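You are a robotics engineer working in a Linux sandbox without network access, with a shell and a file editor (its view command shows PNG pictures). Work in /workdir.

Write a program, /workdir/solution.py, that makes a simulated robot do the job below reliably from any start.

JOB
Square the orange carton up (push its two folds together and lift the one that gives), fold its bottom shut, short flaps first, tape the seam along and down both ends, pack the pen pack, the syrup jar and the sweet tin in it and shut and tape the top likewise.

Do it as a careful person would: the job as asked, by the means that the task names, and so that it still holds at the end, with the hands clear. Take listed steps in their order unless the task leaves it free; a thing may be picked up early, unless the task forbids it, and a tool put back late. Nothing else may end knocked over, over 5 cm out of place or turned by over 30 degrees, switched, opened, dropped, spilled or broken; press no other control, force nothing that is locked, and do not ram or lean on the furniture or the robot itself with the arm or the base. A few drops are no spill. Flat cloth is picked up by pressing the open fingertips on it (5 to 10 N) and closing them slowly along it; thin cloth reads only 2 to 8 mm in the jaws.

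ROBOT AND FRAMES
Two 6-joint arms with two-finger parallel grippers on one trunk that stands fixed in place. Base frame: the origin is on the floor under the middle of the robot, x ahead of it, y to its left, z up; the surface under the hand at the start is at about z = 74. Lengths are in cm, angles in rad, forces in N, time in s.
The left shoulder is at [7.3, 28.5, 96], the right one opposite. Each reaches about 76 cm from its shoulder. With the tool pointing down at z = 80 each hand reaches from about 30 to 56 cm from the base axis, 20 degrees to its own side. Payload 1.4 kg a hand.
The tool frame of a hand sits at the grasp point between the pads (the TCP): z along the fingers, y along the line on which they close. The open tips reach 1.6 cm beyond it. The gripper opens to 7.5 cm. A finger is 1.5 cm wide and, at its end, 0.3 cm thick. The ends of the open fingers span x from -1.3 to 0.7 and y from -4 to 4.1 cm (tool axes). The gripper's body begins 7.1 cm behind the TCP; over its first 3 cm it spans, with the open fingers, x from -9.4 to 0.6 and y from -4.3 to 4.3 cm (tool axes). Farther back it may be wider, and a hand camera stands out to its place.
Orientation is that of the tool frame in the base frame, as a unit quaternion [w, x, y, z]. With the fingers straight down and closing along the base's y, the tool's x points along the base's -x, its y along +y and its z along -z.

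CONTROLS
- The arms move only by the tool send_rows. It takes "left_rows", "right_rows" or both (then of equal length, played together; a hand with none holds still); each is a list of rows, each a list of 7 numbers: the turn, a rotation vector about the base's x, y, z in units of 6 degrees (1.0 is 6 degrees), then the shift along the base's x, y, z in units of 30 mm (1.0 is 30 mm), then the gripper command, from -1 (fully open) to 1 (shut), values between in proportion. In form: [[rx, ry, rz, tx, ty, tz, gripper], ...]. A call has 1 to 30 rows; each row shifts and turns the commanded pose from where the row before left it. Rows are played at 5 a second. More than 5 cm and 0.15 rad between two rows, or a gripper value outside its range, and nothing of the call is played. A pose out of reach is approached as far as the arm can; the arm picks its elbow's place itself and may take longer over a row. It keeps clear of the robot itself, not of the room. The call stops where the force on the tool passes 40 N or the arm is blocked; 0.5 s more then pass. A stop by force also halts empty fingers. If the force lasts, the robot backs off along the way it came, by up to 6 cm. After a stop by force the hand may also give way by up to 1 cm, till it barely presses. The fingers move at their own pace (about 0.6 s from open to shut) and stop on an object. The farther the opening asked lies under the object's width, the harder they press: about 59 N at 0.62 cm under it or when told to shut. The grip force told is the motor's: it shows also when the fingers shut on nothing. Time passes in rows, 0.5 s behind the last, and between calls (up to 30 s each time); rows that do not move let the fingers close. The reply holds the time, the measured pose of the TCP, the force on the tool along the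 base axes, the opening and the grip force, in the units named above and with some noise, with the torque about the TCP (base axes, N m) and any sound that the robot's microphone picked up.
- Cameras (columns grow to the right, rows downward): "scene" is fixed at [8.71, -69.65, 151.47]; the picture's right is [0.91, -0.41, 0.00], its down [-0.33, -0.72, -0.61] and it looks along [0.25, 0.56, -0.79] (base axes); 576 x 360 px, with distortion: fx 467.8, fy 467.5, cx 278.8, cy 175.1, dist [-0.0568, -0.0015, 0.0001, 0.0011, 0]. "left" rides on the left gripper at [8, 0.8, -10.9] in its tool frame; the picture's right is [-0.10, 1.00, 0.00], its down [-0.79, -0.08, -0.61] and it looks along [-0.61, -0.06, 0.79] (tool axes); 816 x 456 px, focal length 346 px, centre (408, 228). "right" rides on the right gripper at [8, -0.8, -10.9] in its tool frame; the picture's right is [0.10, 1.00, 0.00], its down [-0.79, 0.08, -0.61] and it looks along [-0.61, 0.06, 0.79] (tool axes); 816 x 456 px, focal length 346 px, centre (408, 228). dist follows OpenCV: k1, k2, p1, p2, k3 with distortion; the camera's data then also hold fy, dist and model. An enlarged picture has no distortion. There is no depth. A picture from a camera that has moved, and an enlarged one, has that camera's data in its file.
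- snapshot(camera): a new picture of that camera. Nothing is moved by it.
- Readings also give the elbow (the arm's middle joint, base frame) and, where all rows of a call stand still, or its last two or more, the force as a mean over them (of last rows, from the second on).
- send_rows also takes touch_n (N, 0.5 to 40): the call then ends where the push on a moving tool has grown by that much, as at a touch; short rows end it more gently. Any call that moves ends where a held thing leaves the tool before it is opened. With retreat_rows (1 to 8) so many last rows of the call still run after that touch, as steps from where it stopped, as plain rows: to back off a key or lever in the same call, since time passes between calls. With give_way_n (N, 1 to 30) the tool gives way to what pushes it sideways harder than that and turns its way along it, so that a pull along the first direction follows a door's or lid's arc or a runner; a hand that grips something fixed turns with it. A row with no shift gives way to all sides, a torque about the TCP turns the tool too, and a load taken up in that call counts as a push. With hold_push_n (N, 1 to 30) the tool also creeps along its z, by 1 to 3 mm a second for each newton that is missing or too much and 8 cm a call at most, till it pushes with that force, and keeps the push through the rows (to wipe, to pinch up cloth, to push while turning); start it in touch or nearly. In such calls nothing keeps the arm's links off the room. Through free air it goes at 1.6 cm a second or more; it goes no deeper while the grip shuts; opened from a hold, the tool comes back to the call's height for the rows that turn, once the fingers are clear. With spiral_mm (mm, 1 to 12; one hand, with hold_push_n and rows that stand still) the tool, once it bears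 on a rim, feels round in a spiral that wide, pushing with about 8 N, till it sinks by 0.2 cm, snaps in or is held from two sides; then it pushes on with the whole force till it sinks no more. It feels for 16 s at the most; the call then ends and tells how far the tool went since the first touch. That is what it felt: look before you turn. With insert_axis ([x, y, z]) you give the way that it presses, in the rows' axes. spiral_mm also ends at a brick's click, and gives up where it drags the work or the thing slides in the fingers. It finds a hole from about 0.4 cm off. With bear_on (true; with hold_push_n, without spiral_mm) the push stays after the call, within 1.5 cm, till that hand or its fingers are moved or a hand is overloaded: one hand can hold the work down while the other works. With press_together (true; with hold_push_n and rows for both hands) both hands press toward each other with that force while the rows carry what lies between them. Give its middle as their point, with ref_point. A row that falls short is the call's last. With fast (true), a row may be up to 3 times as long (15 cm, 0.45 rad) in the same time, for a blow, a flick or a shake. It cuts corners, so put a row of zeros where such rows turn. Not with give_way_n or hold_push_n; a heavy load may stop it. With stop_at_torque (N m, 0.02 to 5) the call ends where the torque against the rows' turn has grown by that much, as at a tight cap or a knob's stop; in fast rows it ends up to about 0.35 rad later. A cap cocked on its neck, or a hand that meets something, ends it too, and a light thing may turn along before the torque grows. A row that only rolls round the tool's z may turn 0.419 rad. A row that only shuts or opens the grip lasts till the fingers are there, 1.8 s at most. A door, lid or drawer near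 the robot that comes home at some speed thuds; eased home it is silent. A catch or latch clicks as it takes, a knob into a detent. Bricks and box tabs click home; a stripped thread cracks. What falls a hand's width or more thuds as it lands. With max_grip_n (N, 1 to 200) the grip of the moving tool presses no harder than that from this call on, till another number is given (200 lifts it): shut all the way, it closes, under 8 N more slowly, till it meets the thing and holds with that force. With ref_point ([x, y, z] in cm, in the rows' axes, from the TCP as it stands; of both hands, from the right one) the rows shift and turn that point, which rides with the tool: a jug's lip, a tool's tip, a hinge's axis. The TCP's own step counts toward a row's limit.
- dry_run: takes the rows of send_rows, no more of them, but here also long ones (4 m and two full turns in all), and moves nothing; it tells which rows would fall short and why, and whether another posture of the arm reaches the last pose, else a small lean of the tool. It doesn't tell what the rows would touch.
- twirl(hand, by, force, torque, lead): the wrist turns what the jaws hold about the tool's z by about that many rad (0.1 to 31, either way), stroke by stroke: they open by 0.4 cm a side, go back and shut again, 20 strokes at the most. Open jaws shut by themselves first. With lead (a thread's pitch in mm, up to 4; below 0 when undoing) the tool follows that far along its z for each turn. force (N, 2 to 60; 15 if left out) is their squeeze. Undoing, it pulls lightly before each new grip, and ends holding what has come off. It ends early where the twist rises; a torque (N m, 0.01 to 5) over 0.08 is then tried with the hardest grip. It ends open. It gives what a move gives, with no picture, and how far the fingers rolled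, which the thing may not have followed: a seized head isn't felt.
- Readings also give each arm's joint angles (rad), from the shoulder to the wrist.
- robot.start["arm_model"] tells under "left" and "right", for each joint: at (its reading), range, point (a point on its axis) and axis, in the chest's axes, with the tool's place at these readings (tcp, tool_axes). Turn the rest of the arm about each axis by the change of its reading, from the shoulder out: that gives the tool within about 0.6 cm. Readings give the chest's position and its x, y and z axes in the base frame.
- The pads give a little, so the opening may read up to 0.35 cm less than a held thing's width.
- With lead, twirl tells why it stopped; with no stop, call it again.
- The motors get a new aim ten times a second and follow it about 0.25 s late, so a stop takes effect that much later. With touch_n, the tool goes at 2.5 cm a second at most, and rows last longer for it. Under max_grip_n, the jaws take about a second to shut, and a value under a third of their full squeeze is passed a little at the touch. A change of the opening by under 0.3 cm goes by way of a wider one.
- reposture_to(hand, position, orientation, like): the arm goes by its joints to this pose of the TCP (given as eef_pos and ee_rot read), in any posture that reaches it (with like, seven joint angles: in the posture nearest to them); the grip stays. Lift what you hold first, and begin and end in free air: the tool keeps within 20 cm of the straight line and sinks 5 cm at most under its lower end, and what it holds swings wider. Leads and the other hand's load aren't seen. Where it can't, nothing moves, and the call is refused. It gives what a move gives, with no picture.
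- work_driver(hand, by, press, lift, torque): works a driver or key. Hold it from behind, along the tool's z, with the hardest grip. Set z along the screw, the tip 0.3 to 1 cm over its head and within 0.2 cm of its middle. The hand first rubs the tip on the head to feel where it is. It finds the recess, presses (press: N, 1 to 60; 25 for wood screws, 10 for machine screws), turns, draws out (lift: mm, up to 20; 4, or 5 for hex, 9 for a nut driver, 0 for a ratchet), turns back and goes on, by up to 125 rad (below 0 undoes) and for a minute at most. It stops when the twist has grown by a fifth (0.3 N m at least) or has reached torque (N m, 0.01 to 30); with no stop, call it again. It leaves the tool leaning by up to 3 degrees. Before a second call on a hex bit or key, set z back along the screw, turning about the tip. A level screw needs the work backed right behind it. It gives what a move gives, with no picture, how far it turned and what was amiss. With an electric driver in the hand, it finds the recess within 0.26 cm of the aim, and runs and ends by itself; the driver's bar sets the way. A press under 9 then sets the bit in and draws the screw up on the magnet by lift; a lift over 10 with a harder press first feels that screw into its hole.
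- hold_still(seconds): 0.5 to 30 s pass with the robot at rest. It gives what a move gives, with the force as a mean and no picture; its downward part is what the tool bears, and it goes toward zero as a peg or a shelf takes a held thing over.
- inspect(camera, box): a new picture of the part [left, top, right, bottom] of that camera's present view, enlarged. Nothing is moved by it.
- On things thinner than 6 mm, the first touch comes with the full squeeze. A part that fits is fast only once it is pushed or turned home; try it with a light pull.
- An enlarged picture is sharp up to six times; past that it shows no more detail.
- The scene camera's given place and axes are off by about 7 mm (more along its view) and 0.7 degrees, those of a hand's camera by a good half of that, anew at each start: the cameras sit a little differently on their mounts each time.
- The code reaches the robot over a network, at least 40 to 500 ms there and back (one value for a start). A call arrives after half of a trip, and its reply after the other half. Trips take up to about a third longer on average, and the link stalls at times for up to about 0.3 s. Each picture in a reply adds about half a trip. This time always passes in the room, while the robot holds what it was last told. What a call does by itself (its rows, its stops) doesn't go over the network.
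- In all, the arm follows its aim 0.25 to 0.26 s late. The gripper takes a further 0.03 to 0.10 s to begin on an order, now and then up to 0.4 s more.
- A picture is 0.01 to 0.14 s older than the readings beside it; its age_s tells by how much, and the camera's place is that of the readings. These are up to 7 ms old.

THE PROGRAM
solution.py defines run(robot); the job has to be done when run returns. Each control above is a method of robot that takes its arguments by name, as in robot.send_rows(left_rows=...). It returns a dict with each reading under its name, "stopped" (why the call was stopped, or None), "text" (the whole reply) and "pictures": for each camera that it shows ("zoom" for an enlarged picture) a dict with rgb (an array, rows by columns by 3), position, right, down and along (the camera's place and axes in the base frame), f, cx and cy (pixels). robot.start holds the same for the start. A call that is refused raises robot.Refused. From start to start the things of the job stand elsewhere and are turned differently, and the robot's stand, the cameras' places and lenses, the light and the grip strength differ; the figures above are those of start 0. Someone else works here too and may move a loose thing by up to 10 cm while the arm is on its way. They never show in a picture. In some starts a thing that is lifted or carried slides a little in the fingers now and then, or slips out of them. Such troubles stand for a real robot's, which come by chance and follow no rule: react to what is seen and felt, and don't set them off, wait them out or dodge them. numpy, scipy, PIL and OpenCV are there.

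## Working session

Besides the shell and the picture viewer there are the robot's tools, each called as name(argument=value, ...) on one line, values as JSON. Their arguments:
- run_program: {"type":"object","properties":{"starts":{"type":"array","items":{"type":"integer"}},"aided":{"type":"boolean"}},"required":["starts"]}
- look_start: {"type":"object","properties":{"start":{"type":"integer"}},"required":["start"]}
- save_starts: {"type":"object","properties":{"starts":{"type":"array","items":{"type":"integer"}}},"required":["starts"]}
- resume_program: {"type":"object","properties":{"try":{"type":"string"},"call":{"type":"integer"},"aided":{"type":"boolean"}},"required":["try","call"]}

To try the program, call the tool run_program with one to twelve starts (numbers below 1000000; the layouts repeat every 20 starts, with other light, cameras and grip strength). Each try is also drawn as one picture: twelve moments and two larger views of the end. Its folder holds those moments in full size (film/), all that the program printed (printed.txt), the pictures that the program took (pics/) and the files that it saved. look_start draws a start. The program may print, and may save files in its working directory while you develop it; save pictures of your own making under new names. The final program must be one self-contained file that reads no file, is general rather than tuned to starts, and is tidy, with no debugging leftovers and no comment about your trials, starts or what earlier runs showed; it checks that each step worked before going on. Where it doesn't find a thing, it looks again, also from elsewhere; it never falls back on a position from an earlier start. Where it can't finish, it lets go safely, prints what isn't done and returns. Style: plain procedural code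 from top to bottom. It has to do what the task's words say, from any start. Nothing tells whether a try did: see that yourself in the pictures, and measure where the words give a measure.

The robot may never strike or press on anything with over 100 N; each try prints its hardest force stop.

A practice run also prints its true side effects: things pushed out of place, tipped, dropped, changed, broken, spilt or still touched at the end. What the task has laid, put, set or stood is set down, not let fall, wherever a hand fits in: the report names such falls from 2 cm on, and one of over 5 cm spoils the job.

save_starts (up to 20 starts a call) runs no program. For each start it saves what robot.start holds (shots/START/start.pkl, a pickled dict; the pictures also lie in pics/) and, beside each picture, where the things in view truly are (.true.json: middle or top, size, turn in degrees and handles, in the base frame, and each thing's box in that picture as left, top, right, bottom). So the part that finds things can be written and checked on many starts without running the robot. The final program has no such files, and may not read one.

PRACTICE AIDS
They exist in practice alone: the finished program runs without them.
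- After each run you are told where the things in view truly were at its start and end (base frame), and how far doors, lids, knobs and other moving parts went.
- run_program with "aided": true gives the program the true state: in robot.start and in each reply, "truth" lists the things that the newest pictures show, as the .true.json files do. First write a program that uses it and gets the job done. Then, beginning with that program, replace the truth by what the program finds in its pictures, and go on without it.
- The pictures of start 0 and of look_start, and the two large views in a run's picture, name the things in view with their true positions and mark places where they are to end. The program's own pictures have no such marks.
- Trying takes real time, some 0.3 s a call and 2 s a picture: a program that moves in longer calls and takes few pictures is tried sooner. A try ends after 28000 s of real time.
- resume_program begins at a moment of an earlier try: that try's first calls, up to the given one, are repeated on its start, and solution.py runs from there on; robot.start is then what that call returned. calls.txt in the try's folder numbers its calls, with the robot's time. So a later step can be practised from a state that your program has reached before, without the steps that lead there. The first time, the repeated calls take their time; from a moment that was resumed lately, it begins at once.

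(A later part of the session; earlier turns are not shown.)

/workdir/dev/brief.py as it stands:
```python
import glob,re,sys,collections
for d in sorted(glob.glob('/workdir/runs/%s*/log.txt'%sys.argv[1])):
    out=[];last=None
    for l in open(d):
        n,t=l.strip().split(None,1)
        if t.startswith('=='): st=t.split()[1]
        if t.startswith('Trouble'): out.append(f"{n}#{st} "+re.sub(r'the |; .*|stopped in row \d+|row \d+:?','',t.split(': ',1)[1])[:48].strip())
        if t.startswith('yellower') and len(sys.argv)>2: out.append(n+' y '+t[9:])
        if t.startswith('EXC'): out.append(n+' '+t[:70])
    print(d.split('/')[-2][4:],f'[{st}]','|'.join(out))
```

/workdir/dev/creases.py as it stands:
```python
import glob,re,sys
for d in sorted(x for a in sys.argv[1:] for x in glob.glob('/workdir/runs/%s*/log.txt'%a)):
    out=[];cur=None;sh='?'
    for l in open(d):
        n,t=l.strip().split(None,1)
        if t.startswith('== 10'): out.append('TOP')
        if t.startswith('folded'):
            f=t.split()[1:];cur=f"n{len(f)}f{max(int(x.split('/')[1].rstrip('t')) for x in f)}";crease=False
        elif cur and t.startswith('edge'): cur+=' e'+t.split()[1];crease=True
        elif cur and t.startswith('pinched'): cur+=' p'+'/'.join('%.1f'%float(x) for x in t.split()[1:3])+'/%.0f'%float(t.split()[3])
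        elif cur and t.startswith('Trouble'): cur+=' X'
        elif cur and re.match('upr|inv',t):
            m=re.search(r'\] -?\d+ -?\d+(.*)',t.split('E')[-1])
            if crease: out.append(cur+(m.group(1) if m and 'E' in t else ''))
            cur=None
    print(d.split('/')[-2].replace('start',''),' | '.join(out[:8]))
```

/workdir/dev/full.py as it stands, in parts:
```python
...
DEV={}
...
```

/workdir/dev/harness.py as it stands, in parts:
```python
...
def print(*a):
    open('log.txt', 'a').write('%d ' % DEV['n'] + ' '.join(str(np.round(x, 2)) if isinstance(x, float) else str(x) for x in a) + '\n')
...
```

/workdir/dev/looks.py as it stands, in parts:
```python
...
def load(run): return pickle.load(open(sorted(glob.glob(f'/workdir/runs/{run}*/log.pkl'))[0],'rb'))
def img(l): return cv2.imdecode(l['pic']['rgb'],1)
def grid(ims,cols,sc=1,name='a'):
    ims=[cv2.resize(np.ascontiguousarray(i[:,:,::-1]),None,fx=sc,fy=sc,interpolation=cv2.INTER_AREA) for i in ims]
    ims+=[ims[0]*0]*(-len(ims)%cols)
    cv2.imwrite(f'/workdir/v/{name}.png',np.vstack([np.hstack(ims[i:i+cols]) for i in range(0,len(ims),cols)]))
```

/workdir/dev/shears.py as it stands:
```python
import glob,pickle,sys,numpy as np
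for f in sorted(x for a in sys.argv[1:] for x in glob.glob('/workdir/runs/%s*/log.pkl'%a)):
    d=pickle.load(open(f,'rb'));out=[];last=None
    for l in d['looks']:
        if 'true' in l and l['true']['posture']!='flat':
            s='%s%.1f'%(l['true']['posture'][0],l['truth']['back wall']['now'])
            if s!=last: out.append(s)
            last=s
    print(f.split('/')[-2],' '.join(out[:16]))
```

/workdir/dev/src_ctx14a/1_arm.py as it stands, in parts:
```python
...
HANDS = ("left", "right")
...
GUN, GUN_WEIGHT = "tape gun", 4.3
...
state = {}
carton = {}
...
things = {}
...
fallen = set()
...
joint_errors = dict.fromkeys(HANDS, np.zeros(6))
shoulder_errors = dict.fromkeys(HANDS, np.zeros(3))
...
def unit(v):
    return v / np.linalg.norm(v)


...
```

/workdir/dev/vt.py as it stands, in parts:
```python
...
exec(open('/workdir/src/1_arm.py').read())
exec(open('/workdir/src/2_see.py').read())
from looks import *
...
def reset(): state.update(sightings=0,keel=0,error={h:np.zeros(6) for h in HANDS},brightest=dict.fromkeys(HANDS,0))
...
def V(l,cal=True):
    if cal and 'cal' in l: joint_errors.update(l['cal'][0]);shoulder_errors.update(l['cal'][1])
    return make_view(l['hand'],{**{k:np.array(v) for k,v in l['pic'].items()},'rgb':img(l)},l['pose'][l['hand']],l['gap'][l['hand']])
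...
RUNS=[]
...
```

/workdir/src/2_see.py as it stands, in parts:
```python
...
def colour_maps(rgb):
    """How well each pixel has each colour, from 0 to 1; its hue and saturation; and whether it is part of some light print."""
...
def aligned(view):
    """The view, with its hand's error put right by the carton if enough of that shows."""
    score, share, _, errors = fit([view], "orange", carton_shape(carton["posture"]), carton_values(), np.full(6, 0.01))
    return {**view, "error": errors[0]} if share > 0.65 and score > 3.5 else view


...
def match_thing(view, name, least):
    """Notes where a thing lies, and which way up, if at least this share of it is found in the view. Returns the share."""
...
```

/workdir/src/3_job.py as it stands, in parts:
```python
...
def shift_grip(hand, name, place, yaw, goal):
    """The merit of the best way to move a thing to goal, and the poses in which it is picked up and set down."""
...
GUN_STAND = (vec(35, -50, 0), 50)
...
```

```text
truly, at the start (base frame, cm): orange carton middle [46.4, -10.3, 74.2], turned -78.0 degrees; pen pack middle [53.3, 9.0, 75.1], turned -11.0 degrees; orange carton inside top [41.5, -11.3, 81.8], turned -78.0 degrees; syrup jar middle [43.1, 26.4, 75.9], turned 117.0 degrees; sweet tin middle [44.4, 18.4, 75.4], turned 14.0 degrees; orange carton left bottom flap middle [36.9, -9.2, 74.8], turned to 0.0 degrees (shut 90.0, open 0.0); orange carton front bottom flap middle [37.2, -12.3, 74.2], turned to 0.0 degrees (shut 90.0, open 0.0); orange carton left wall middle [45.7, -7.4, 74.8], turned to 2.0 degrees (shut 90.0, open 0.0); orange carton back bottom flap middle [40.3, -26.9, 75.1], turned to 0.0 degrees (shut 90.0, open 0.0); orange carton right bottom flap middle [41.3, -29.8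, 74.4], turned to -0.0 degrees (shut 90.0, open 0.0); orange carton back wall middle [49.4, -25.0, 75.1], turned to 178.0 degrees (shut 90.0, open 0.0); orange carton left top flap middle [54.5, -5.5, 74.8], turned to 0.0 degrees (shut 90.0, open 0.0); orange carton front top flap middle [55.5, -8.4, 74.2], turned to 0.0 degrees (shut 90.0, open 0.0); orange carton right wall middle [50.1, -27.9, 74.4], turned to 2.0 degrees (shut 90.0, open 0.0); orange carton back top flap middle [58.6, -23.0, 75.1], turned to 0.0 degrees (shut 90.0, open 0.0); orange carton right top flap middle [58.9, -26.1, 74.4], turned to -0.0 degrees (shut 90.0, open 0.0)
truly, at the end (base frame, cm): orange carton middle [44.9, 8.8, 79.7], turned -28.0 degrees; red tape gun middle [60.0, -52.0, 76.9], turned 10.0 degrees; orange carton left top flap middle [35.5, 5.4, 84.9], turned to 90.3 degrees (shut 90.0, open 0.0); orange carton left wall middle [32.1, 7.0, 79.7], turned to 87.5 degrees (shut 90.0, open 0.0); orange carton front top flap middle [43.0, 5.5, 85.3], turned to 90.3 degrees (shut 90.0, open 0.0); orange carton back top flap middle [39.9, -1.6, 85.3], turned to 90.2 degrees (shut 90.0, open 0.0); orange carton left bottom flap middle [35.5, 5.4, 74.5], turned to 89.7 degrees (shut 90.0, open 0.0); orange carton right top flap middle [47.5, -1.5, 84.6], turned to 95.3 degrees (shut 90.0, open 0.0); orange carton front bottom flap middle [43.0, 5.5, 74.2], turned to 90.0 degrees (shut 90.0, open 0.0); orange carton back wall middle [38.1, -5.0, 79.7], turned to 92.5 degrees (shut 90.0, open 0.0); orange carton back bottom flap middle [39.9, -1.6, 74.2], turned to 90.0 degrees (shut 90.0, open 0.0); orange carton right wall middle [50.9, -3.1, 79.7], turned to 87.5 degrees (shut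 90.0, open 0.0)
truly, parts that move: orange carton left bottom flap turns from 90 (shut) to 0 (open) degrees: 0 at the start, -0.7 to 172 on the way, 89.7 at the end; orange carton front bottom flap turns from 90 (shut) to 0 (open) degrees: 0 at the start, -6.9 to 90.3 on the way, 90 at the end; orange carton left wall turns from 90 (shut) to 0 (open) degrees: 2 at the start, 2 to 135 on the way, 87.5 at the end; orange carton back bottom flap turns from 90 (shut) to 0 (open) degrees: 0 at the start, 0 to 90.4 on the way, 90 at the end; orange carton right bottom flap turns from 90 (shut) to 0 (open) degrees: -0 at the start, -0 to 172 on the way, 89.7 at the end; orange carton back wall turns from 90 (shut) to 0 (open) degrees: 178 at the start, 45 to 178 on the way, 92.5 at the end; orange carton left top flap turns from 90 (shut) to 0 (open) degrees: 0 at the start, -2.1 to 172 on the way, 90.3 at the end; orange carton front top flap turns from 90 (shut) to 0 (open) degrees: 0 at the start, -6.2 to 90.3 on the way, 90.3 at the end

start 70: the program ran to its end; ended at 966 s after 540 calls; force stops 0; side effects: none; picture: runs/092_start70/film.png
truly, at the start (base frame, cm): orange carton middle [35.7, -21.4, 74.2], turned -109.0 degrees; pen pack middle [51.5, 17.4, 75.1], turned 95.0 degrees; orange carton inside top [31.0, -19.8, 81.8], turned -109.0 degrees; syrup jar middle [51.6, -2.0, 75.9], turned 129.0 degrees; sweet tin middle [29.8, 8.3, 75.4], turned 45.0 degrees; orange carton left wall middle [36.6, -18.5, 74.8], turned to 2.0 degrees (shut 90.0, open 0.0); orange carton left bottom flap middle [28.1, -15.6, 74.8], turned to 0.0 degrees (shut 90.0, open 0.0); orange carton front bottom flap middle [26.8, -18.3, 74.2],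 turned to 0.0 degrees (shut 90.0, open 0.0); orange carton back wall middle [30.8, -35.6, 75.1], turned to 178.0 degrees (shut 90.0, open 0.0); orange carton back bottom flap middle [21.9, -32.5, 75.1], turned to 0.0 degrees (shut 90.0, open 0.0); orange carton left top flap middle [45.2, -21.5, 74.8], turned to 0.0 degrees (shut 90.0, open 0.0); orange carton front top flap middle [44.5, -24.4, 74.2], turned to 0.0 degrees (shut 90.0, open 0.0); orange carton back top flap middle [39.7, -38.6, 75.1], turned to 0.0 degrees (shut 90.0, open 0.0); red tape gun middle [37.1, -57.8, 76.9], turned -2.0 degrees; leaflet middle [68.9, -15.2, 87.3], turned -94.0 degrees
truly, at the end (base frame, cm): orange carton middle [43.7, 8.5, 79.7], turned -26.0 degrees; pen pack middle [40.8, -2.0, 75.8], turned 154.0 degrees; syrup jar middle [42.6, 4.2, 76.3], turned 22.0 degrees; red tape gun middle [37.6, -58.4, 76.9], turned -2.0 degrees; orange carton left top flap middle [34.5, 4.6, 84.8], turned to 91.6 degrees (shut 90.0, open 0.0); orange carton left wall middle [31.0, 6.1, 79.7], turned to 87.4 degrees (shut 90.0, open 0.0); orange carton front top flap middle [42.0, 5.1, 85.3], turned to 90.3 degrees (shut 90.0, open 0.0); orange carton back top flap middle [39.3, -2.2, 85.3], turned to 90.1 degrees (shut 90.0, open 0.0); orange carton right top flap middle [46.8, -1.7, 84.8], turned to 91.6 degrees (shut 90.0, open 0.0); orange carton back wall middle [37.6, -5.6, 79.7], turned to 92.6 degrees (shut 90.0, open 0.0); orange carton right wall middle [50.3, -3.2, 79.7], turned to 87.4 degrees (shut 90.0, open 0.0)
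truly, parts that move: orange carton left wall turns from 90 (shut) to 0 (open) degrees: 2 at the start, 2 to 135 on the way, 87.4 at the end; orange carton left bottom flap turns from 90 (shut) to 0 (open) degrees: 0 at the start, -1 to 172 on the way, 89.7 at the end; orange carton front bottom flap turns from 90 (shut) to 0 (open) degrees: 0 at the start, -7.2 to 90.4 on the way, 90 at the end; orange carton back wall turns from 90 (shut) to 0 (open) degrees: 178 at the start, 45 to 178 on the way, 92.6 at the end; orange carton back bottom flap turns from 90 (shut) to 0 (open) degrees: 0 at the start, 0 to 90.3 on the way, 90 at the end; orange carton left top flap turns from 90 (shut) to 0 (open) degrees: 0 at the start, -1.2 to 172 on the way, 91.6 at the end; orange carton front top flap turns from 90 (shut) to 0 (open) degrees: 0 at the start, -7.2 to 90.4 on the way, 90.3 at the end; orange carton back top flap turns from 90 (shut) to 0 (open) degrees: 0 at the start, -0.4 to 90.4 on the way, 90.1 at the end

start 73: the program ran to its end; ended at 705 s after 410 calls; force stops 0; side effects: none; picture: runs/092_start73/film.png
truly, at the start (base frame, cm): orange carton middle [31.0, -22.0, 74.2], turned -111.0 degrees; pen pack middle [38.6, 19.8, 75.1], turned 7.0 degrees; orange carton inside top [26.4, -20.3, 81.8], turned -111.0 degrees; syrup jar middle [20.5, 9.9, 75.9], turned -8.0 degrees; sweet tin middle [32.1, 3.2, 75.4], turned -7.0 degrees; orange carton back wall middle [25.6, -36.0, 75.1], turned to 178.0 degrees (shut 90.0, open 0.0); orange carton back top flap middle [34.4, -39.4, 75.1], turned to 0.0 degrees (shut 90.0, open 0.0); orange carton right top flap middle [32.9, -42.1, 74.4], turned to -0.0 degrees (shut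 90.0, open 0.0); orange carton right wall middle [24.5, -38.8, 74.4], turned to 2.0 degrees (shut 90.0, open 0.0); orange carton front top flap middle [39.8, -25.4, 74.2], turned to 0.0 degrees (shut 90.0, open 0.0); orange carton left bottom flap middle [23.7, -16.0, 74.8], turned to 0.0 degrees (shut 90.0, open 0.0); orange carton left top flap middle [40.5, -22.5, 74.8], turned to 0.0 degrees (shut 90.0, open 0.0); orange carton left wall middle [32.1, -19.2, 74.8], turned to 2.0 degrees (shut 90.0, open 0.0); orange carton back bottom flap middle [16.9, -32.6, 75.1], turned to 0.0 degrees (shut 90.0, open 0.0); orange carton right bottom flap middle [16.1, -35.6, 74.4], turned to -0.0 degrees (shut 90.0, open 0.0); orange carton front bottom flap middle [22.3, -18.7, 74.2], turned to 0.0 degrees (shut 90.0, open 0.0)
truly, at the end (base frame, cm): orange carton middle [43.6, 7.6, 87.1], turned 152.0 degrees; pen pack middle [42.0, 20.3, 75.1], turned 3.0 degrees; orange carton inside top [39.9, 0.8, 92.1], turned 152.0 degrees; syrup jar middle [30.0, 20.4, 75.9], turned -56.0 degrees; sweet tin middle [57.6, 20.7, 75.4], turned 35.0 degrees; red tape gun middle [57.0, -40.7, 76.9], turned 107.0 degrees; leaflet middle [68.2, -24.5, 87.3], turned -80.0 degrees; orange carton right bottom flap middle [33.7, 4.1, 92.2], turned to 91.5 degrees (shut 90.0, open 0.0); orange carton right wall middle [30.4, 6.0, 87.1], turned to 88.6 degrees (shut 90.0, open 0.0); orange carton front bottom flap middle [41.8, 4.2, 92.7], turned to 90.4 degrees (shut 90.0, open 0.0); orange carton back bottom flap middle [37.8, -2.4, 92.7], turned to 90.3 degrees (shut 90.0, open 0.0); orange carton right top flap middle [30.4, 6.0, 78.2], turned to 0.1 degrees (shut 90.0, open 0.0);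 pen pot middle [88.0, -35.0, 94.9], turned 90.0 degrees; orange carton left bottom flap middle [45.9, -2.3, 92.1], turned to 92.8 degrees (shut 90.0, open 0.0); orange carton back wall middle [36.0, -5.8, 87.1], turned to 91.4 degrees (shut 90.0, open 0.0); orange carton front top flap middle [43.6, 7.6, 77.8], turned to 0.5 degrees (shut 90.0, open 0.0)
truly, parts that move: orange carton back wall turns from 90 (shut) to 0 (open) degrees: 178 at the start, 45 to 178 on the way, 91.4 at the end; orange carton back top flap turns from 90 (shut) to 0 (open) degrees: 0 at the start, -0.3 to 2.4 on the way, 2.1 at the end; orange carton right top flap turns from 90 (shut) to 0 (open) degrees: -0 at the start, -0 to 0.1 on the way, 0.1 at the end; orange carton right wall turns from 90 (shut) to 0 (open) degrees: 2 at the start, 2 to 135 on the way, 88.6 at the end; orange carton front top flap turns from 90 (shut) to 0 (open) degrees: 0 at the start, 0 to 3.5 on the way, 0.5 at the end; orange carton left bottom flap turns from 90 (shut) to 0 (open) degrees: 0 at the start, -0.2 to 172 on the way, 92.8 at the end; orange carton left top flap turns from 90 (shut) to 0 (open) degrees: 0 at the start, 0 to 0 on the way, 0 at the end; orange carton left wall turns from 90 (shut) to 0 (open) degrees: 2 at the start, 2 to 135 on the way, 88.6 at the end
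```

```bash
cd /workdir; python3 dev/brief.py 092 | cut -c1-700; python3 dev/shears.py 092; python3 dev/creases.py 092 | cut -c1-260
```

```text
092_start44 
092_start51 t94.0 i91.8 i92.6 i89.4 i91.4 i92.1 i92.2 o92.2 u92.2
092_start60 t92.3 i94.7 i92.1 i89.5 i91.5 i92.1 i92.4 o92.4 u92.4 u92.2 u91.7 u91.8
092_start61 t88.3 i93.0 i92.2 i89.5 i91.2 i91.4 i91.6 o91.6 u91.6 u91.7
092_start62 t93.4 i85.8 i91.7 i89.5 i91.2 i91.8 i91.9 o91.9 u91.9
092_start63 t89.0 i91.1 i91.4 i89.4 i91.4 i91.9 i92.0 o92.0 u92.0
092_start66 t88.6 i84.5 i92.5 i89.4 i91.0 i91.6 i91.8 o91.8 u91.8 u91.9 u91.6 u91.7
092_start67 
092_start69 t95.6 i82.7 i93.1 i92.6 i89.3 i91.2 i91.6 i92.6 i92.5 o92.5 u92.5
092_start70 t93.6 i91.5 i92.5 i90.3 i92.5 i92.6 o92.6 u92.6
092_start73 t94.1 i91.5 i92.5 i89.3 i90.7 i91.3 i91.4
092_start78 t89.1 i94.2 i92.5 i89.3 i91.1 i91.5 i91.6 o91.6 u91.6 u91.7
092_44 
092_51 n17f10 e-0.65 p3.3/1.0/3 n89 | n12f8 e-0.5 p3.4/1.3/16 n89 f92 | TOP | n18f10 e0.35 p3.0/1.1/6 n89 | n12f7 e-0.1 p3.3/1.3/21 n89 f92
092_60 n17f10 e-1.4 p3.4/0.9/18 n89 | n12f8 e-0.55 p2.8/1.3/15 n89 f91 | TOP | n22f10 e-0.85 p3.2/1.2/3 n88 | n13f7 e-0.65 p3.1/4.3/22 n87 f82
092_61 n16f10 e-1.05 p3.2/0.8/34 n90 | n12f8 e0.3 p3.4/1.4/15 n90 f92 | TOP | n17f10 e-1.0 p3.3/1.2/6 n88 | n12f7 e0.05 p3.5/1.6/16 n88 f89
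092_62 n17f10 e-0.15 p3.2/0.8/19 n92 | n12f7 e0.35 p3.1/1.3/21 n91 f94 | TOP | n16f10 e0.3 p3.2/0.8/34 n91 | n11f6 e-0.35 p3.6/1.5/23 n91 f92
092_63 n16f10 e-0.7 p3.4/1.0/6 n90 | n12f7 e0.35 p3.6/1.4/16 n90 f93
092_66 n17f10 e-0.15 p3.2/0.8/28 n90 | n12f8 e0.15 p3.3/1.4/16 n90 f92 | TOP | n24f10 e-0.05 p3.0/0.9/4 n90 | n12f8 e-0.05 p3.3/4.3/24 n90 f85
092_67 
092_69 n15f10 e-0.8 p3.5/0.9/7 n90 | n11f7 e0.45 p3.4/1.4/10 n89 f91 | TOP | n20f10 e0.65 p3.3/0.8/14 n89 | n12f7 e-0.15 p3.6/1.6/22 n89 f96
092_70 n16f10 e-0.3 p3.2/0.8/32 n91 | n12f7 e0.5 p3.1/1.4/22 n91 f93 | TOP | n17f10 e-0.45 p3.2/0.8/34 n92 | n12f7 e0.05 p3.3/1.4/22 n92 f92
092_73 n16f10 e-0.35 p3.2/0.8/35 n91 | n12f7 e0.15 p2.9/1.3/22 n90 f93
092_78 n16f10 e-1.45 p3.6/0.9/18 n92 | n12f7 e0.25 p3.1/1.3/23 n91 f94 | TOP | n19f10 e-0.3 p3.2/0.8/30 n92 | n12f7 e-0.15 p3.3/1.5/23 n92 f92Traceback (most recent call last):
  File "/workdir/dev/brief.py", line 10, in <module>
    print(d.split('/')[-2][4:],f'[{st}]','|'.join(out))
                                   ^^
NameError: name 'st' is not defined. Did you mean: 't'?
```

```bash
cd /workdir && sed -i "s/out=\[\];last=None/out=[];last=None;st=''/" dev/brief.py; python3 dev/brief.py 092 | cut -c1-900; tail -n 14 runs/092_start63/log.txt | cut -c1-250
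```

```text
start44 [] 0 EXC KeyError('orange carton') ['experiment:1808']
start51 [end] 485#11 (right hand): held thing left tool
start60 [end] 325#9 fingers missed syrup jar.
start61 [end] 190#5 (right hand): held thing left tool
start62 [end] 455#11 (right hand): held thing left tool
start63 [9] 277#9 fingers missed pen pack.|305 EXC Defeat('the pen pack cannot be found') ['experiment:1820', 'steps:
start66 [12] 13#1 fingers missed pen pack.|582 EXC Defeat('several tries to move the tape gun failed') ['experiment:1
start67 [] 0 EXC KeyError('orange carton') ['experiment:1808']
start69 [end] 238#5 (right hand): held thing left tool
start70 [end] 305#9 (left hand): held thing left tool
start73 [6] 241#5 (right hand): held thing left tool|282#6 tape gun is not where it was seen.|315#6 tape gun is not where it was seen.|352#6 tape gun is not where it was seen.|375#6 right hand cannot reach that far.|410#6 tape gun is not where it was seen.|410 EXC Defeat('several tries to move the tape gun failed') ['experiment:1
start78 [end] 224#5 (right hand): held thing left tool
277 Trouble while trying to pack the pen pack: the fingers missed the pen pack.
278 trouble  [41.7  2.4] se-25 sh-2 l [  1.   29.3 -11.1] F[-1.  -0.5  0.4] r [ -7.1 -25.2  19.7] F[ 0.6  0.5 -1.1]
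285 upr [41.9  2.3] se-25 sh-2 le-4 ri-1 up0.98 E[0.3 0.1] 0 -0
287 not inside 0.01
289 not inside 0.0
291 pen NOT .00 
293 pen NOT .21 
295 pen NOT .34 
297 pen NOT .00 
299 pen NOT .00 
301 pen NOT .22 
303 pen NOT .35 
305 pen NOT .00 
305 EXC Defeat('the pen pack cannot be found') ['experiment:1820', 'steps:1782', 'pack_goods:1672', 'attempt:1568', 'review:1669', 'find:811']
```

```bash
cd /workdir && grep -E "^[0-9]+ (pen|grip pen)" runs/092_start63/log.txt | tr '\n' '|'; echo; awk '$1>=520' runs/092_start66/log.txt | cut -c1-90 | tr '\n' '|'; echo; awk '$1>=238' runs/092_start73/log.txt | grep -v trouble | cut -c1-60 | tr '\n' '|'; echo; awk '$1>=300 && $1<345' runs/092_start60/log.txt | cut -c1-60 | tr '\n' '|'; cat dev/gl.py dev/looks.py
```

```text
6 pen 56,29,-27 .94 E0.7|274 pen 55,29,-26 .78 E0.2|277 grip pen pack 0.0|291 pen NOT .00 |293 pen NOT .21 |295 pen NOT .34 |297 pen NOT .00 |299 pen NOT .00 |301 pen NOT .22 |303 pen NOT .35 |305 pen NOT .00 |
525 upr [40.7  1.3] se-25 sh-2 fa90 ne90 le86 ri89 up0.99 E[0.4 0. ] -0 -0|527 yellower 7777777777 8888898999 878 778|527 == 12 1079s 16:51:40|529 gun 36,-52,47 .98 E0.6|532 grip tape gun 2.18|538 gun 35,-51,50 .99 E0.7|540 gun 35,-51,49 .99 E0.6|543 grip tape gun 2.18|549 gun 35,-50,50 .98 E0.5|551 gun 35,-50,50 .98 E0.7|554 grip tape gun 2.18|560 gun 35,-50,50 .99 E0.6|562 gun 35,-50,50 .98 E0.7|565 grip tape gun 2.18|571 gun 35,-50,50 .98 E0.5|573 gun 35,-50,50 .99 E0.5|576 grip tape gun 2.18|582 gun 35,-50,50 .99 E0.5|582 EXC Defeat('several tries to move the tape gun failed') ['experiment:1820', 'steps:178|
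238 near end 15 [-0.1 -0.4  0.3] 0|239   ! ['end_strip', 'move', 'move', 'play'] {'heard': 'sna|241   ! ['tape', 'move', 'move', 'play'] {'stopped': 'stoppe|241 Trouble while trying to tape the seam: stopped in row 26|250 inv [39.9  0.9] se-28 sh1 fa90 ne90 le92 ri84 in0.91 E[0|252 yellower 7676767774 5555557998 777 555|252 == 6 433s 16:35:35|254 gun 60,-45,111 .87 E0.8|256 gun NOT .00 k90 |258 gun NOT .51 |260 gun 59,-47,105 .90 E1.6|262 gun NOT .00 k90 |264 gun 60,-45,108 .87 E0.8|266 gun NOT .00 k90 |268 gun 57,-42,-102 .53 E5.2|270 gun 59,-47,105 .91 E1.6|272 gun NOT .00 k90 |274 gun 57,-42,-103 .53 E5.3|276 gun 59,-46,109 .88 E1.4|278 gun NOT .00 k90 |280 gun NOT .52 |282 gun 59,-46,108 .87 E1.4|282 Trouble while trying to move the tape gun: the tape gun |289 gun 56,-42,-103 .60 E5.3|291 gun 59,-47,106 .90 E1.5|293 gun NOT .00 k90 |295 gun NOT .49 |297 gun 59,-46,108 .87 E1.3|299 gun NOT .00 k90 |301 gun 60,-45,109 .86 E0.8|303 gun NOT .00 k90 |305 gun NOT .50 |307 gun 59,-46,107 .89 E1.4|309 gun NOT .00 k90 |311 gun 57,-42,-101 .57 E5.1|313 gun 59,-47,104 .91 E1.6|315 gun 64,-52,104 .70 k90 E7.2|315 Trouble while trying to move the tape gun: the tape gun |322 gun NOT .50 |324 gun 59,-47,104 .90 E1.6|326 gun NOT .00 k90 |328 gun NOT .47 |330 gun 59,-47,106 .90 E1.5|332 gun NOT .00 k90 |334 gun NOT .50 |336 gun 59,-47,107 .90 E1.4|338 gun NOT .00 k90 |340 gun NOT .41 |342 gun 59,-47,105 .90 E1.6|344 gun NOT .00 k90 |346 gun 60,-45,110 .86 E0.7|348 gun NOT .00 k90 |350 gun NOT .45 |352 gun 59,-47,107 .88 E1.6|352 Trouble while trying to move the tape gun: the tape gun |359 gun 57,-42,-101 .55 E5.2|361 gun 59,-47,106 .90 E1.5|363 gun NOT .00 k90 |365 gun NOT .42 |367 gun 59,-46,109 .88 E1.4|369 gun NOT .00 k90 |371 gun NOT .46 |373 gun 59,-46,108 .87 E1.4|375 gun 64,-52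,105 .76 k90 E6.7|375 Trouble while trying to move the tape gun: the right han|382 gun NOT .50 |384 gun 59,-47,106 .90 E1.5|386 gun NOT .00 k90 |388 gun NOT .49 |390 gun 59,-47,106 .90 E1.5|392 gun NOT .00 k90 |394 gun NOT .46 |396 gun 59,-47,106 .90 E1.5|398 gun NOT .00 k90 |400 gun 56,-42,-101 .54 E5.1|402 gun 59,-47,106 .91 E1.5|404 gun NOT .00 k90 |406 gun NOT .45 |408 gun 59,-46,107 .89 E1.4|410 gun 64,-51,106 .79 k90 E6.4|410 Trouble while trying to move the tape gun: the tape gun |410 EXC Defeat('several tries to move the tape gun failed') |
302 upr [41.2  1.6] se-26 sh-3 le-2 ri1 up0.96 E[0.2 0.3] -0|304 inside 0.65|306 pen 46,20,1 .81 E0.1|309 grip pen pack 4.44|313 floor 0.29 0|318 upr [41.1  1.7] se-26 sh-3 le-2 ri1 up0.97 E[0.1 0.3] 1 |320 inside 0.56|322 jar 30,20 .94 E0.0|325 grip syrup jar 0.0|325 Trouble while trying to pack the syrup jar: the fingers |326 trouble  [40.9  1.5] se-27 sh-2 fa-1 ne-1 ri1 l [-18.4  |333 upr [41.1  1.6] se-26 sh-3 le-2 ri1 up0.96 E[0.1 0.2] 1 |335 not inside 0.0|337 not inside 0.0|339 jar NOT .00 |341 jar 35,26 .90 E0.2|343 jar 35,26 .93 E0.1|import sys,glob,re
for d in sorted(glob.glob('/workdir/runs/%s*'%sys.argv[1])):
    o=[]
    for l in open(d+'/log.txt'):
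        l=l.strip()
        if re.search(r'gun|DROP|DONE|EXC|Trouble',l) and '!' not in l:
            l=l.replace('Trouble while trying to ','TR ').replace('grip tape gun','G').replace('gun ','');l=re.sub(r'\[[\d., -]+\] [-\d.]+','',l)
            o.append(l[:110])
    print(d[-8:],' | '.join(o)[-int(sys.argv[2]):],'\n')
import pickle,cv2,numpy as np,glob,sys
def load(run): return pickle.load(open(sorted(glob.glob(f'/workdir/runs/{run}*/log.pkl'))[0],'rb'))
def img(l): return cv2.imdecode(l['pic']['rgb'],1)
def grid(ims,cols,sc=1,name='a'):
    ims=[cv2.resize(np.ascontiguousarray(i[:,:,::-1]),None,fx=sc,fy=sc,interpolation=cv2.INTER_AREA) for i in ims]
    ims+=[ims[0]*0]*(-len(ims)%cols)
    cv2.imwrite(f'/workdir/v/{name}.png',np.vstack([np.hstack(ims[i:i+cols]) for i in range(0,len(ims),cols)]))
```

```bash
cd /workdir && cat > dev/pics.py <<'E'
from looks import *
ims=[]
for a in sys.argv[3:]:
    r,ns=a.split(':');L={l['n']:l for l in load(r)['looks']}
    for n in ns.split(','):
        im=img(L[int(n)]);cv2.putText(im,r[-2:]+'@'+n,(5,440),0,1,(255,0,255),2);ims.append(im)
grid(ims,int(sys.argv[1]),float(sys.argv[2]))
E
./py dev/pics.py 3 .6 092_start63:291,293,295,297 092_start73:254,256,258,260,315
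```

```text
(no output)
```

View /workdir/v/a.png

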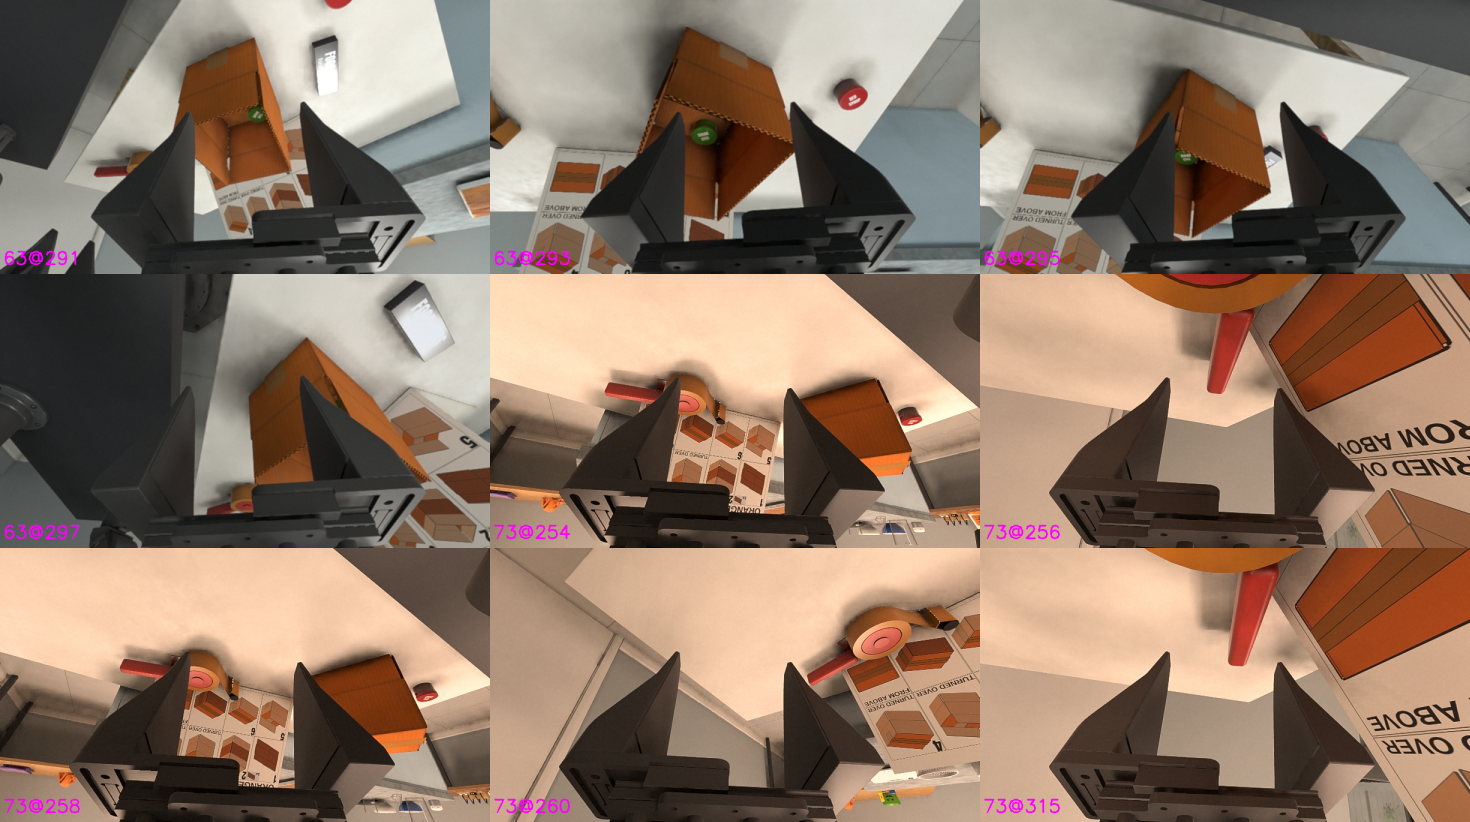

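```bash
cd /workdir && cat dev/full.py; cat > /tmp/k.py <<'E'
from full import *
L={l['n']:l for l in load('092_start73')['looks']}
for n in (256,262,266,315,375,410,258,268,289):
    l=L[n];carton.update(l['carton']);things.clear();things.update(l['things']);reset();v=V(l);fallen.add(GUN)
    if l['kind']!='look_closely': v=aligned(v)
    match_thing(v,GUN,2);print(n,*['k%d %.0f/%.2f %s'%(k,*f) for k,f in DEV['fits'].items()])
print(l['truth'][GUN])
d=pickle.loads(load('092_start66')['marks']['12']);state.update(d['state']);carton.update(d['carton']);things.update(d['things']);joint_errors.update(d['cal'][0]); shoulder_errors.update(d['cal'][1])
home=state['gun home'];print(home,np.degrees(joint_errors['right']),shoulder_errors['right'])
for s in (0,1,2,3): print(s,shift_grip('right',GUN,*GUN_STAND,(home[0]+unit(GUN_STAND[0]-home[0])*s,home[1]))[0])
E
./py /tmp/k.py
```

```text
# all three source files, offline
import sys,glob,numpy as np
np.set_printoptions(precision=1,suppress=True,linewidth=200)
DEV={}
for f in sorted(glob.glob('/workdir/src/*.py')): exec(open(f).read())
state.update(heard="", skew=0, keel=0, adrift=set(), gap=dict.fromkeys(HANDS, OPEN), load=dict.fromkeys(HANDS, NO_BALLS), error=dict.fromkeys(HANDS, np.zeros(6)), brightest=dict.fromkeys(HANDS, 0), pose=dict(WATCH), roller=GUN_ROLLER, trim=np.zeros(3), offset=(0,0))
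carton.update(dict.fromkeys(WALLS, 0), posture="inverted", centre=WORK_PLACE, seam=WORK_SEAM, shear=0)
import json
def layout(s):
    T={}
    for f in glob.glob(f'/workdir/shots/{s}/pics/*.true.json')+glob.glob(f'/workdir/shots/{s+20}/pics/*.true.json'):
        J=json.load(open(f)); T.update({x['name']:x for x in (J if isinstance(J,list) else J['things'])})
    return TTraceback (most recent call last):
  File "/tmp/k.py", line 2, in <module>
    L={l['n']:l for l in load('092_start73')['looks']}
                         ^^^^
NameError: name 'load' is not defined. Did you mean: 'loaded'?
```

```bash
cd /workdir && sed -i "s#^exec(open('/workdir/src/2_see.py').read())#exec(open('/workdir/src/2_see.py').read());exec(open('/workdir/src/3_job.py').read());state.update(gap=dict.fromkeys(HANDS,OPEN),load=dict.fromkeys(HANDS,NO_BALLS))#" dev/vt.py && sed -i 's/from full/from vt/' /tmp/k.py && ./py /tmp/k.py
```

```text
256 k0 67/0.77 [ 60.  -45.3 105.8] k90 118/0.00 [ 65.8 -47.6 126.8] k180 41/0.93 [ 59.8 -43.6 107. ]
262 k0 52/0.00 [  64.   -36.5 -131. ] k90 98/0.00 [ 51.4 -48.9  76.1] k180 44/0.72 [ 61.7 -49.6 -73.2]
266 k0 64/0.80 [ 60.  -45.3 105.2] k90 117/0.00 [ 65.7 -48.3 122.4] k180 40/0.96 [ 59.7 -44.2 106.2]
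315 k0 51/0.00 [  64.2  -36.7 -131.6] k90 93/0.69 [ 63.9 -52.1 104.3] k180 43/0.72 [ 62.4 -52.6 -74.4]
375 k0 51/0.00 [  63.8  -36.4 -130. ] k90 95/0.77 [ 63.7 -51.5 105.5] k180 40/0.56 [ 60.7 -46.4 -80.2]
410 k0 50/0.00 [  63.9  -36.5 -130.2] k90 98/0.78 [ 63.8 -51.3 105.9] k180 40/0.67 [ 61.8 -50.  -73.8]
258 k0 29/0.52 [  56.4  -41.6 -103.6] k90 26/0.88 [ 60.5 -45.4 114.3] k180 27/0.50 [  58.5  -53.9 -146.7]
268 k0 29/0.56 [  56.5  -42.3 -102.5] k90 26/0.64 [  55.1  -51.1 -174.1] k180 27/0.49 [  58.2  -54.2 -149.1]
289 k0 29/0.61 [  56.3  -42.1 -103.1] k90 25/0.88 [ 60.4 -45.6 114.3] k180 27/0.46 [  57.7  -53.5 -150.6]
{'name': 'red tape gun', 'centre': [57.0, -40.7, 76.9], 'size': [30.7, 12.5, 5.8], 'yaw': 107.0, 'tilt': 0, 'foot_top_z': [74.0, 79.8], 'handles': [[61.4, -49.2, 76.9]]}
(array([ 49.8, -66.7,   0. ]), np.float64(28.564477804586005)) [ 0.   0.   0.  -2.3  0.5 -0.2] [-1.   0.1  0.2]
0 -3.158252815017365
1 0.7665497889292625
2 0.8133333333333334
3 0.9066666666666666
```

```bash
cd /workdir && ls dev/*gun* /tmp/*.pkl; cat > /tmp/k.py <<'E'
from vt import *
L={l['n']:l for l in load('092_start73')['looks']};ims=[]
for n in (256,258,260):
    l=L[n];reset();v=V(l);rgb=np.float32(v['rgb']);p=rgb[v['free']];w=p[p.min(1)>=np.percentile(p.min(1),75)].mean(0);print(w)
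    b=np.clip(rgb*w.mean()/w,0,255);m=colour_maps(rgb*w.mean()/w)
    ims+=[v['rgb'],np.uint8(np.dstack([v['red'],v['buff'],v['red']*0])*255),np.uint8(b),np.uint8(np.dstack([m['red'],m['buff'],v['red']*0])*255)]
grid(ims,4,.5)
E
./py /tmp/k.py
```

```text
/tmp/R.pkl
/tmp/Rin.pkl
/tmp/cal.pkl
/tmp/caltrace.pkl
/tmp/caltrue.pkl
/tmp/goodset.pkl
/tmp/gunset.pkl
/tmp/herr.pkl
/tmp/inset.pkl
dev/gunset.py
dev/vgun.py
dev/vgun2.py
[230.2 190.  158. ]
[253.  212.9 178.6]
[246.9 205.5 171.6]
```

View /workdir/v/a.png

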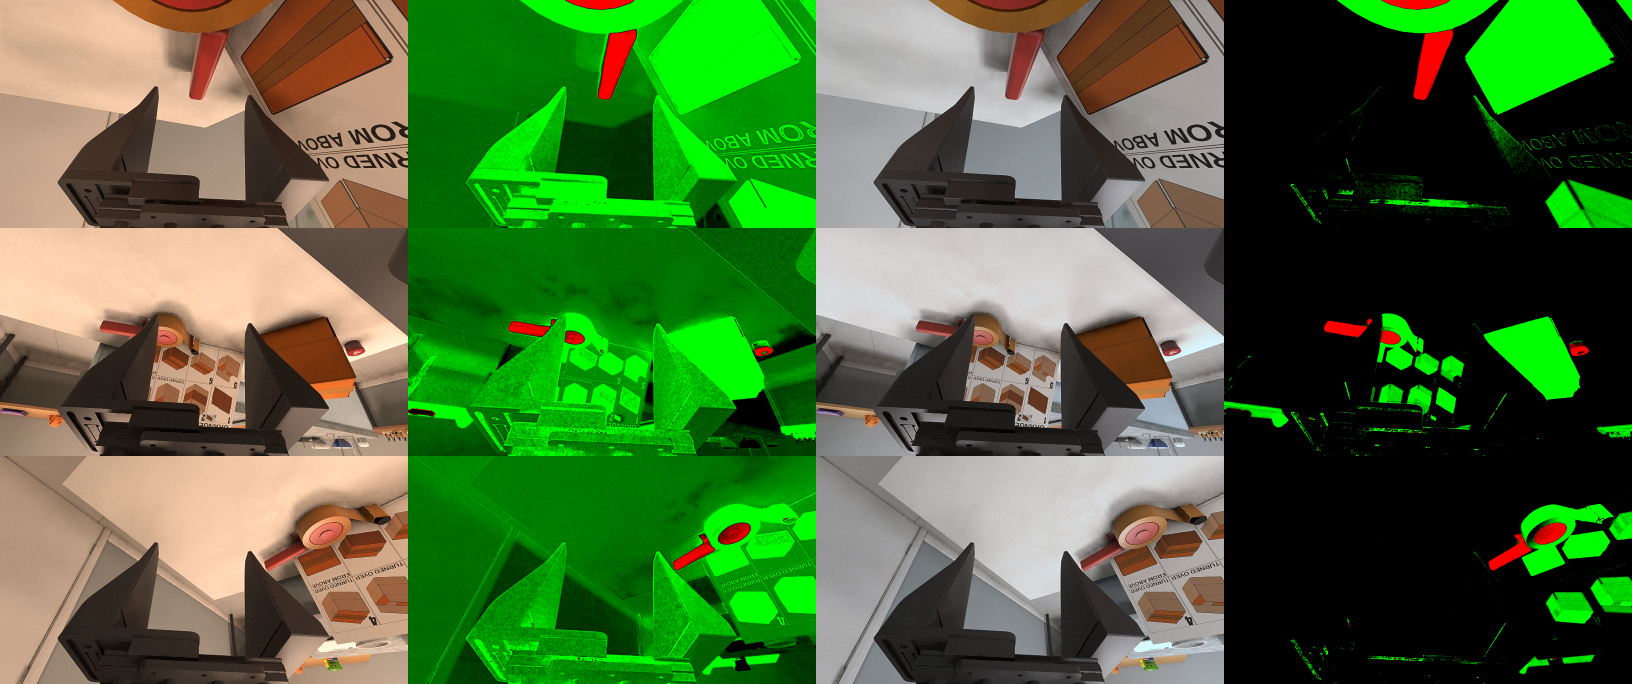

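```bash
cd /workdir && cat dev/gunset.py dev/vgun.py; cat > /tmp/k.py <<'E'
from vt import *
W={};seen=set();A=[]
for r in RUNS[::-1]:
    s=int(r.split('start')[1])
    if int(r[:3])<75 or s in seen: continue
    L=load(r)['looks']
    if L[0]['n']>8: continue
    seen.add(s)
    for h in HANDS:
        l=[l for l in L if l['hand']==h][0];reset();v=V(l);rgb=np.float32(v['rgb']);p=rgb[v['free']&(rgb.max(2)<250)];w=np.median(p[p.min(1)>=np.percentile(p.min(1),75)],0);W[s,h]=w/w.mean()
        m=colour_maps(rgb*w.mean()/w);k=cv2.erode(np.uint8(v['orange']>.5),np.ones((15,15)))>0
        A.append([s,*(w/w.mean()*100),*[np.median(q[key][k])*f for q in (v,m) for key,f in(('hue',1),('saturation',100))]])
pickle.dump(W,open('/tmp/white.pkl','wb'));A=np.array(A);print(len(A));print(np.percentile(A,(0,5,25,50,75,95,100),axis=0)[:,1:]);print(A[np.argsort(A[:,3])][[0,1,2,3,4,-3,-2,-1]])
E
./py /tmp/k.py
```

```text
from vt import *
import fnmatch,pickle
S=[]
for r in [r for r in RUNS if r[:3] in('081','083','085','086','087') or r=='076_start48']:
    reset();L=load(r)['looks'];k=0;joint_errors.update(dict.fromkeys(HANDS,np.zeros(6)));shoulder_errors.update(dict.fromkeys(HANDS,np.zeros(3)));had=set()
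    for i,l in enumerate(L):
        if l['hand']!='right':continue
        k+=1
        if k<6:V(l)
        if l.get('name')!=GUN:continue
        T=[m['truth'][GUN] for m in L[i:] if GUN in m['seen']]
        if not T:continue
        t=T[0];key=tuple(np.round(vec(*l['pic']['position'])/5))+tuple(np.round(vec(*t['centre'])/5))+(round(t['yaw']/20),t.get('tilt',0))
        if key in had:continue
        had.add(key);v=V(l);carton.update(l['carton']);far=l['kind']!='look_closely'
        if far:v=aligned(v)
        ke=90*round(t.get('tilt',0)/90);G=gun_frame(vec(0,0,0),t['yaw'],ke)[1]
        S.append(dict(tag=f"{r[1:3]}_{r[9:]}:{l['n']}",far=far,old=L[min(i+1,len(L)-1)]['things'].get(GUN),v={k:x for k,x in v.items() if k not in COLOURS and k not in('hue','saturation','black','rgb')},png=l['pic']['rgb'],p=(vec(*t['centre'])-G@vec(5.5,2,0))*(1,1,0),yaw=t['yaw'],keel=ke))
pickle.dump(S,open('/tmp/gunset.pkl','wb'));print(len(S))
from vt import *
import pickle
from multiprocessing import Pool
S=pickle.load(open('/tmp/gunset.pkl','rb'))
def f(s):
    rgb=cv2.imdecode(s['png'],1);v={**s['v'],'rgb':rgb,**colour_maps(rgb)};things.clear();things.update({} if s['far'] else {GUN:(s['p']+(.8,-.6,0),s['yaw']+3)});t=time.process_time();DEV['fits']=None
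    sh,x,k=fit_gun(v,(0,90,180) if s['far'] else [s['keel']])
    e=np.r_[((x*(1,1,0)-s['p'])@turn(Z,s['yaw']))[:2],wrap(x[2]-s['yaw'])] if x is not None else np.full(3,99.)
    return sh,e,k,time.process_time()-t,DEV['fits']
R=Pool(2).map(f,S);print('cpu',np.mean([r[3] for r in R]));n=0
for far in (True,False):
    for keel in (0,90,180):
        Q=[(s,r) for s,r in zip(S,R) if s['far']==far and s['keel']==keel];least=.75 if far else .5
        good=[r for s,r in Q if r[0]>=least and r[2]==keel and np.abs(r[1]/(3,3,15)).max()<1];E=np.array([r[1] for r in good])
        print('far' if far else 'close',keel,len(good),'/',len(Q),'mean',E.mean(axis=0),'sd',np.round(E.std(axis=0),2).tolist(),'max',np.abs(E).max(axis=0),'share',np.round(np.percentile([r[0] for r in good],(0,10,50)),2).tolist())
        print('   missed',*[f"{s['tag']}({r[0]:.2f})" for s,r in Q if r[0]<least][:14])
        for s,r in Q:
            if r[0]>=min(least,.6) and not (r[2]==keel and np.abs(r[1]/(3,3,15)).max()<1) and (n:=n+1)<14:print('   WRONG',s['tag'],'%.2f'%r[0],r[1],r[2],*[np.array(x) for x in r[4]])
E=np.array([np.r_[((s['old'][0]-s['p'])@turn(Z,s['yaw']))[:2],wrap(s['old'][1]-s['yaw'])] for s in S if not s['far'] and s['keel']==0 and s['old'] and s['old'][1]!=50 and s['tag'][:2]<'86']);E=E[np.abs(E).max(axis=1)<4];print('old',len(E),E.mean(axis=0),E.std(axis=0).round(2).tolist())
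72
[[ 96.4  97.8  83.5  21.7  74.5  24.5  74.7]
 [ 99.3  99.8  90.8  23.7  75.3  24.7  75. ]
 [101.6 100.5  94.   24.5  76.8  25.   75.6]
 [103.  101.2  95.9  25.1  77.7  25.2  76. ]
 [104.9 101.8  97.4  25.7  78.9  25.4  76.8]
 [107.6 102.4  99.1  26.4  81.3  25.7  77.8]
 [118.7 103.  102.1  27.   84.3  26.   78.6]]
[[ 73.  118.7  97.8  83.5  21.7  84.3  26.   77.7]
 [ 79.  113.6 100.   86.4  22.8  83.2  25.4  77.9]
 [ 63.  112.4 100.3  87.3  23.1  82.2  25.2  77.1]
 [ 61.  107.7 101.8  90.5  24.7  80.3  25.4  76.6]
 [ 47.  107.4 101.6  91.   24.7  81.7  25.5  78.4]
 [ 60.   98.9 101.1 100.   25.8  75.4  24.9  75.6]
 [ 56.   98.2 101.2 100.7  25.9  74.8  24.8  75.4]
 [ 60.   96.4 101.5 102.1  26.5  74.5  24.8  75.9]]
```

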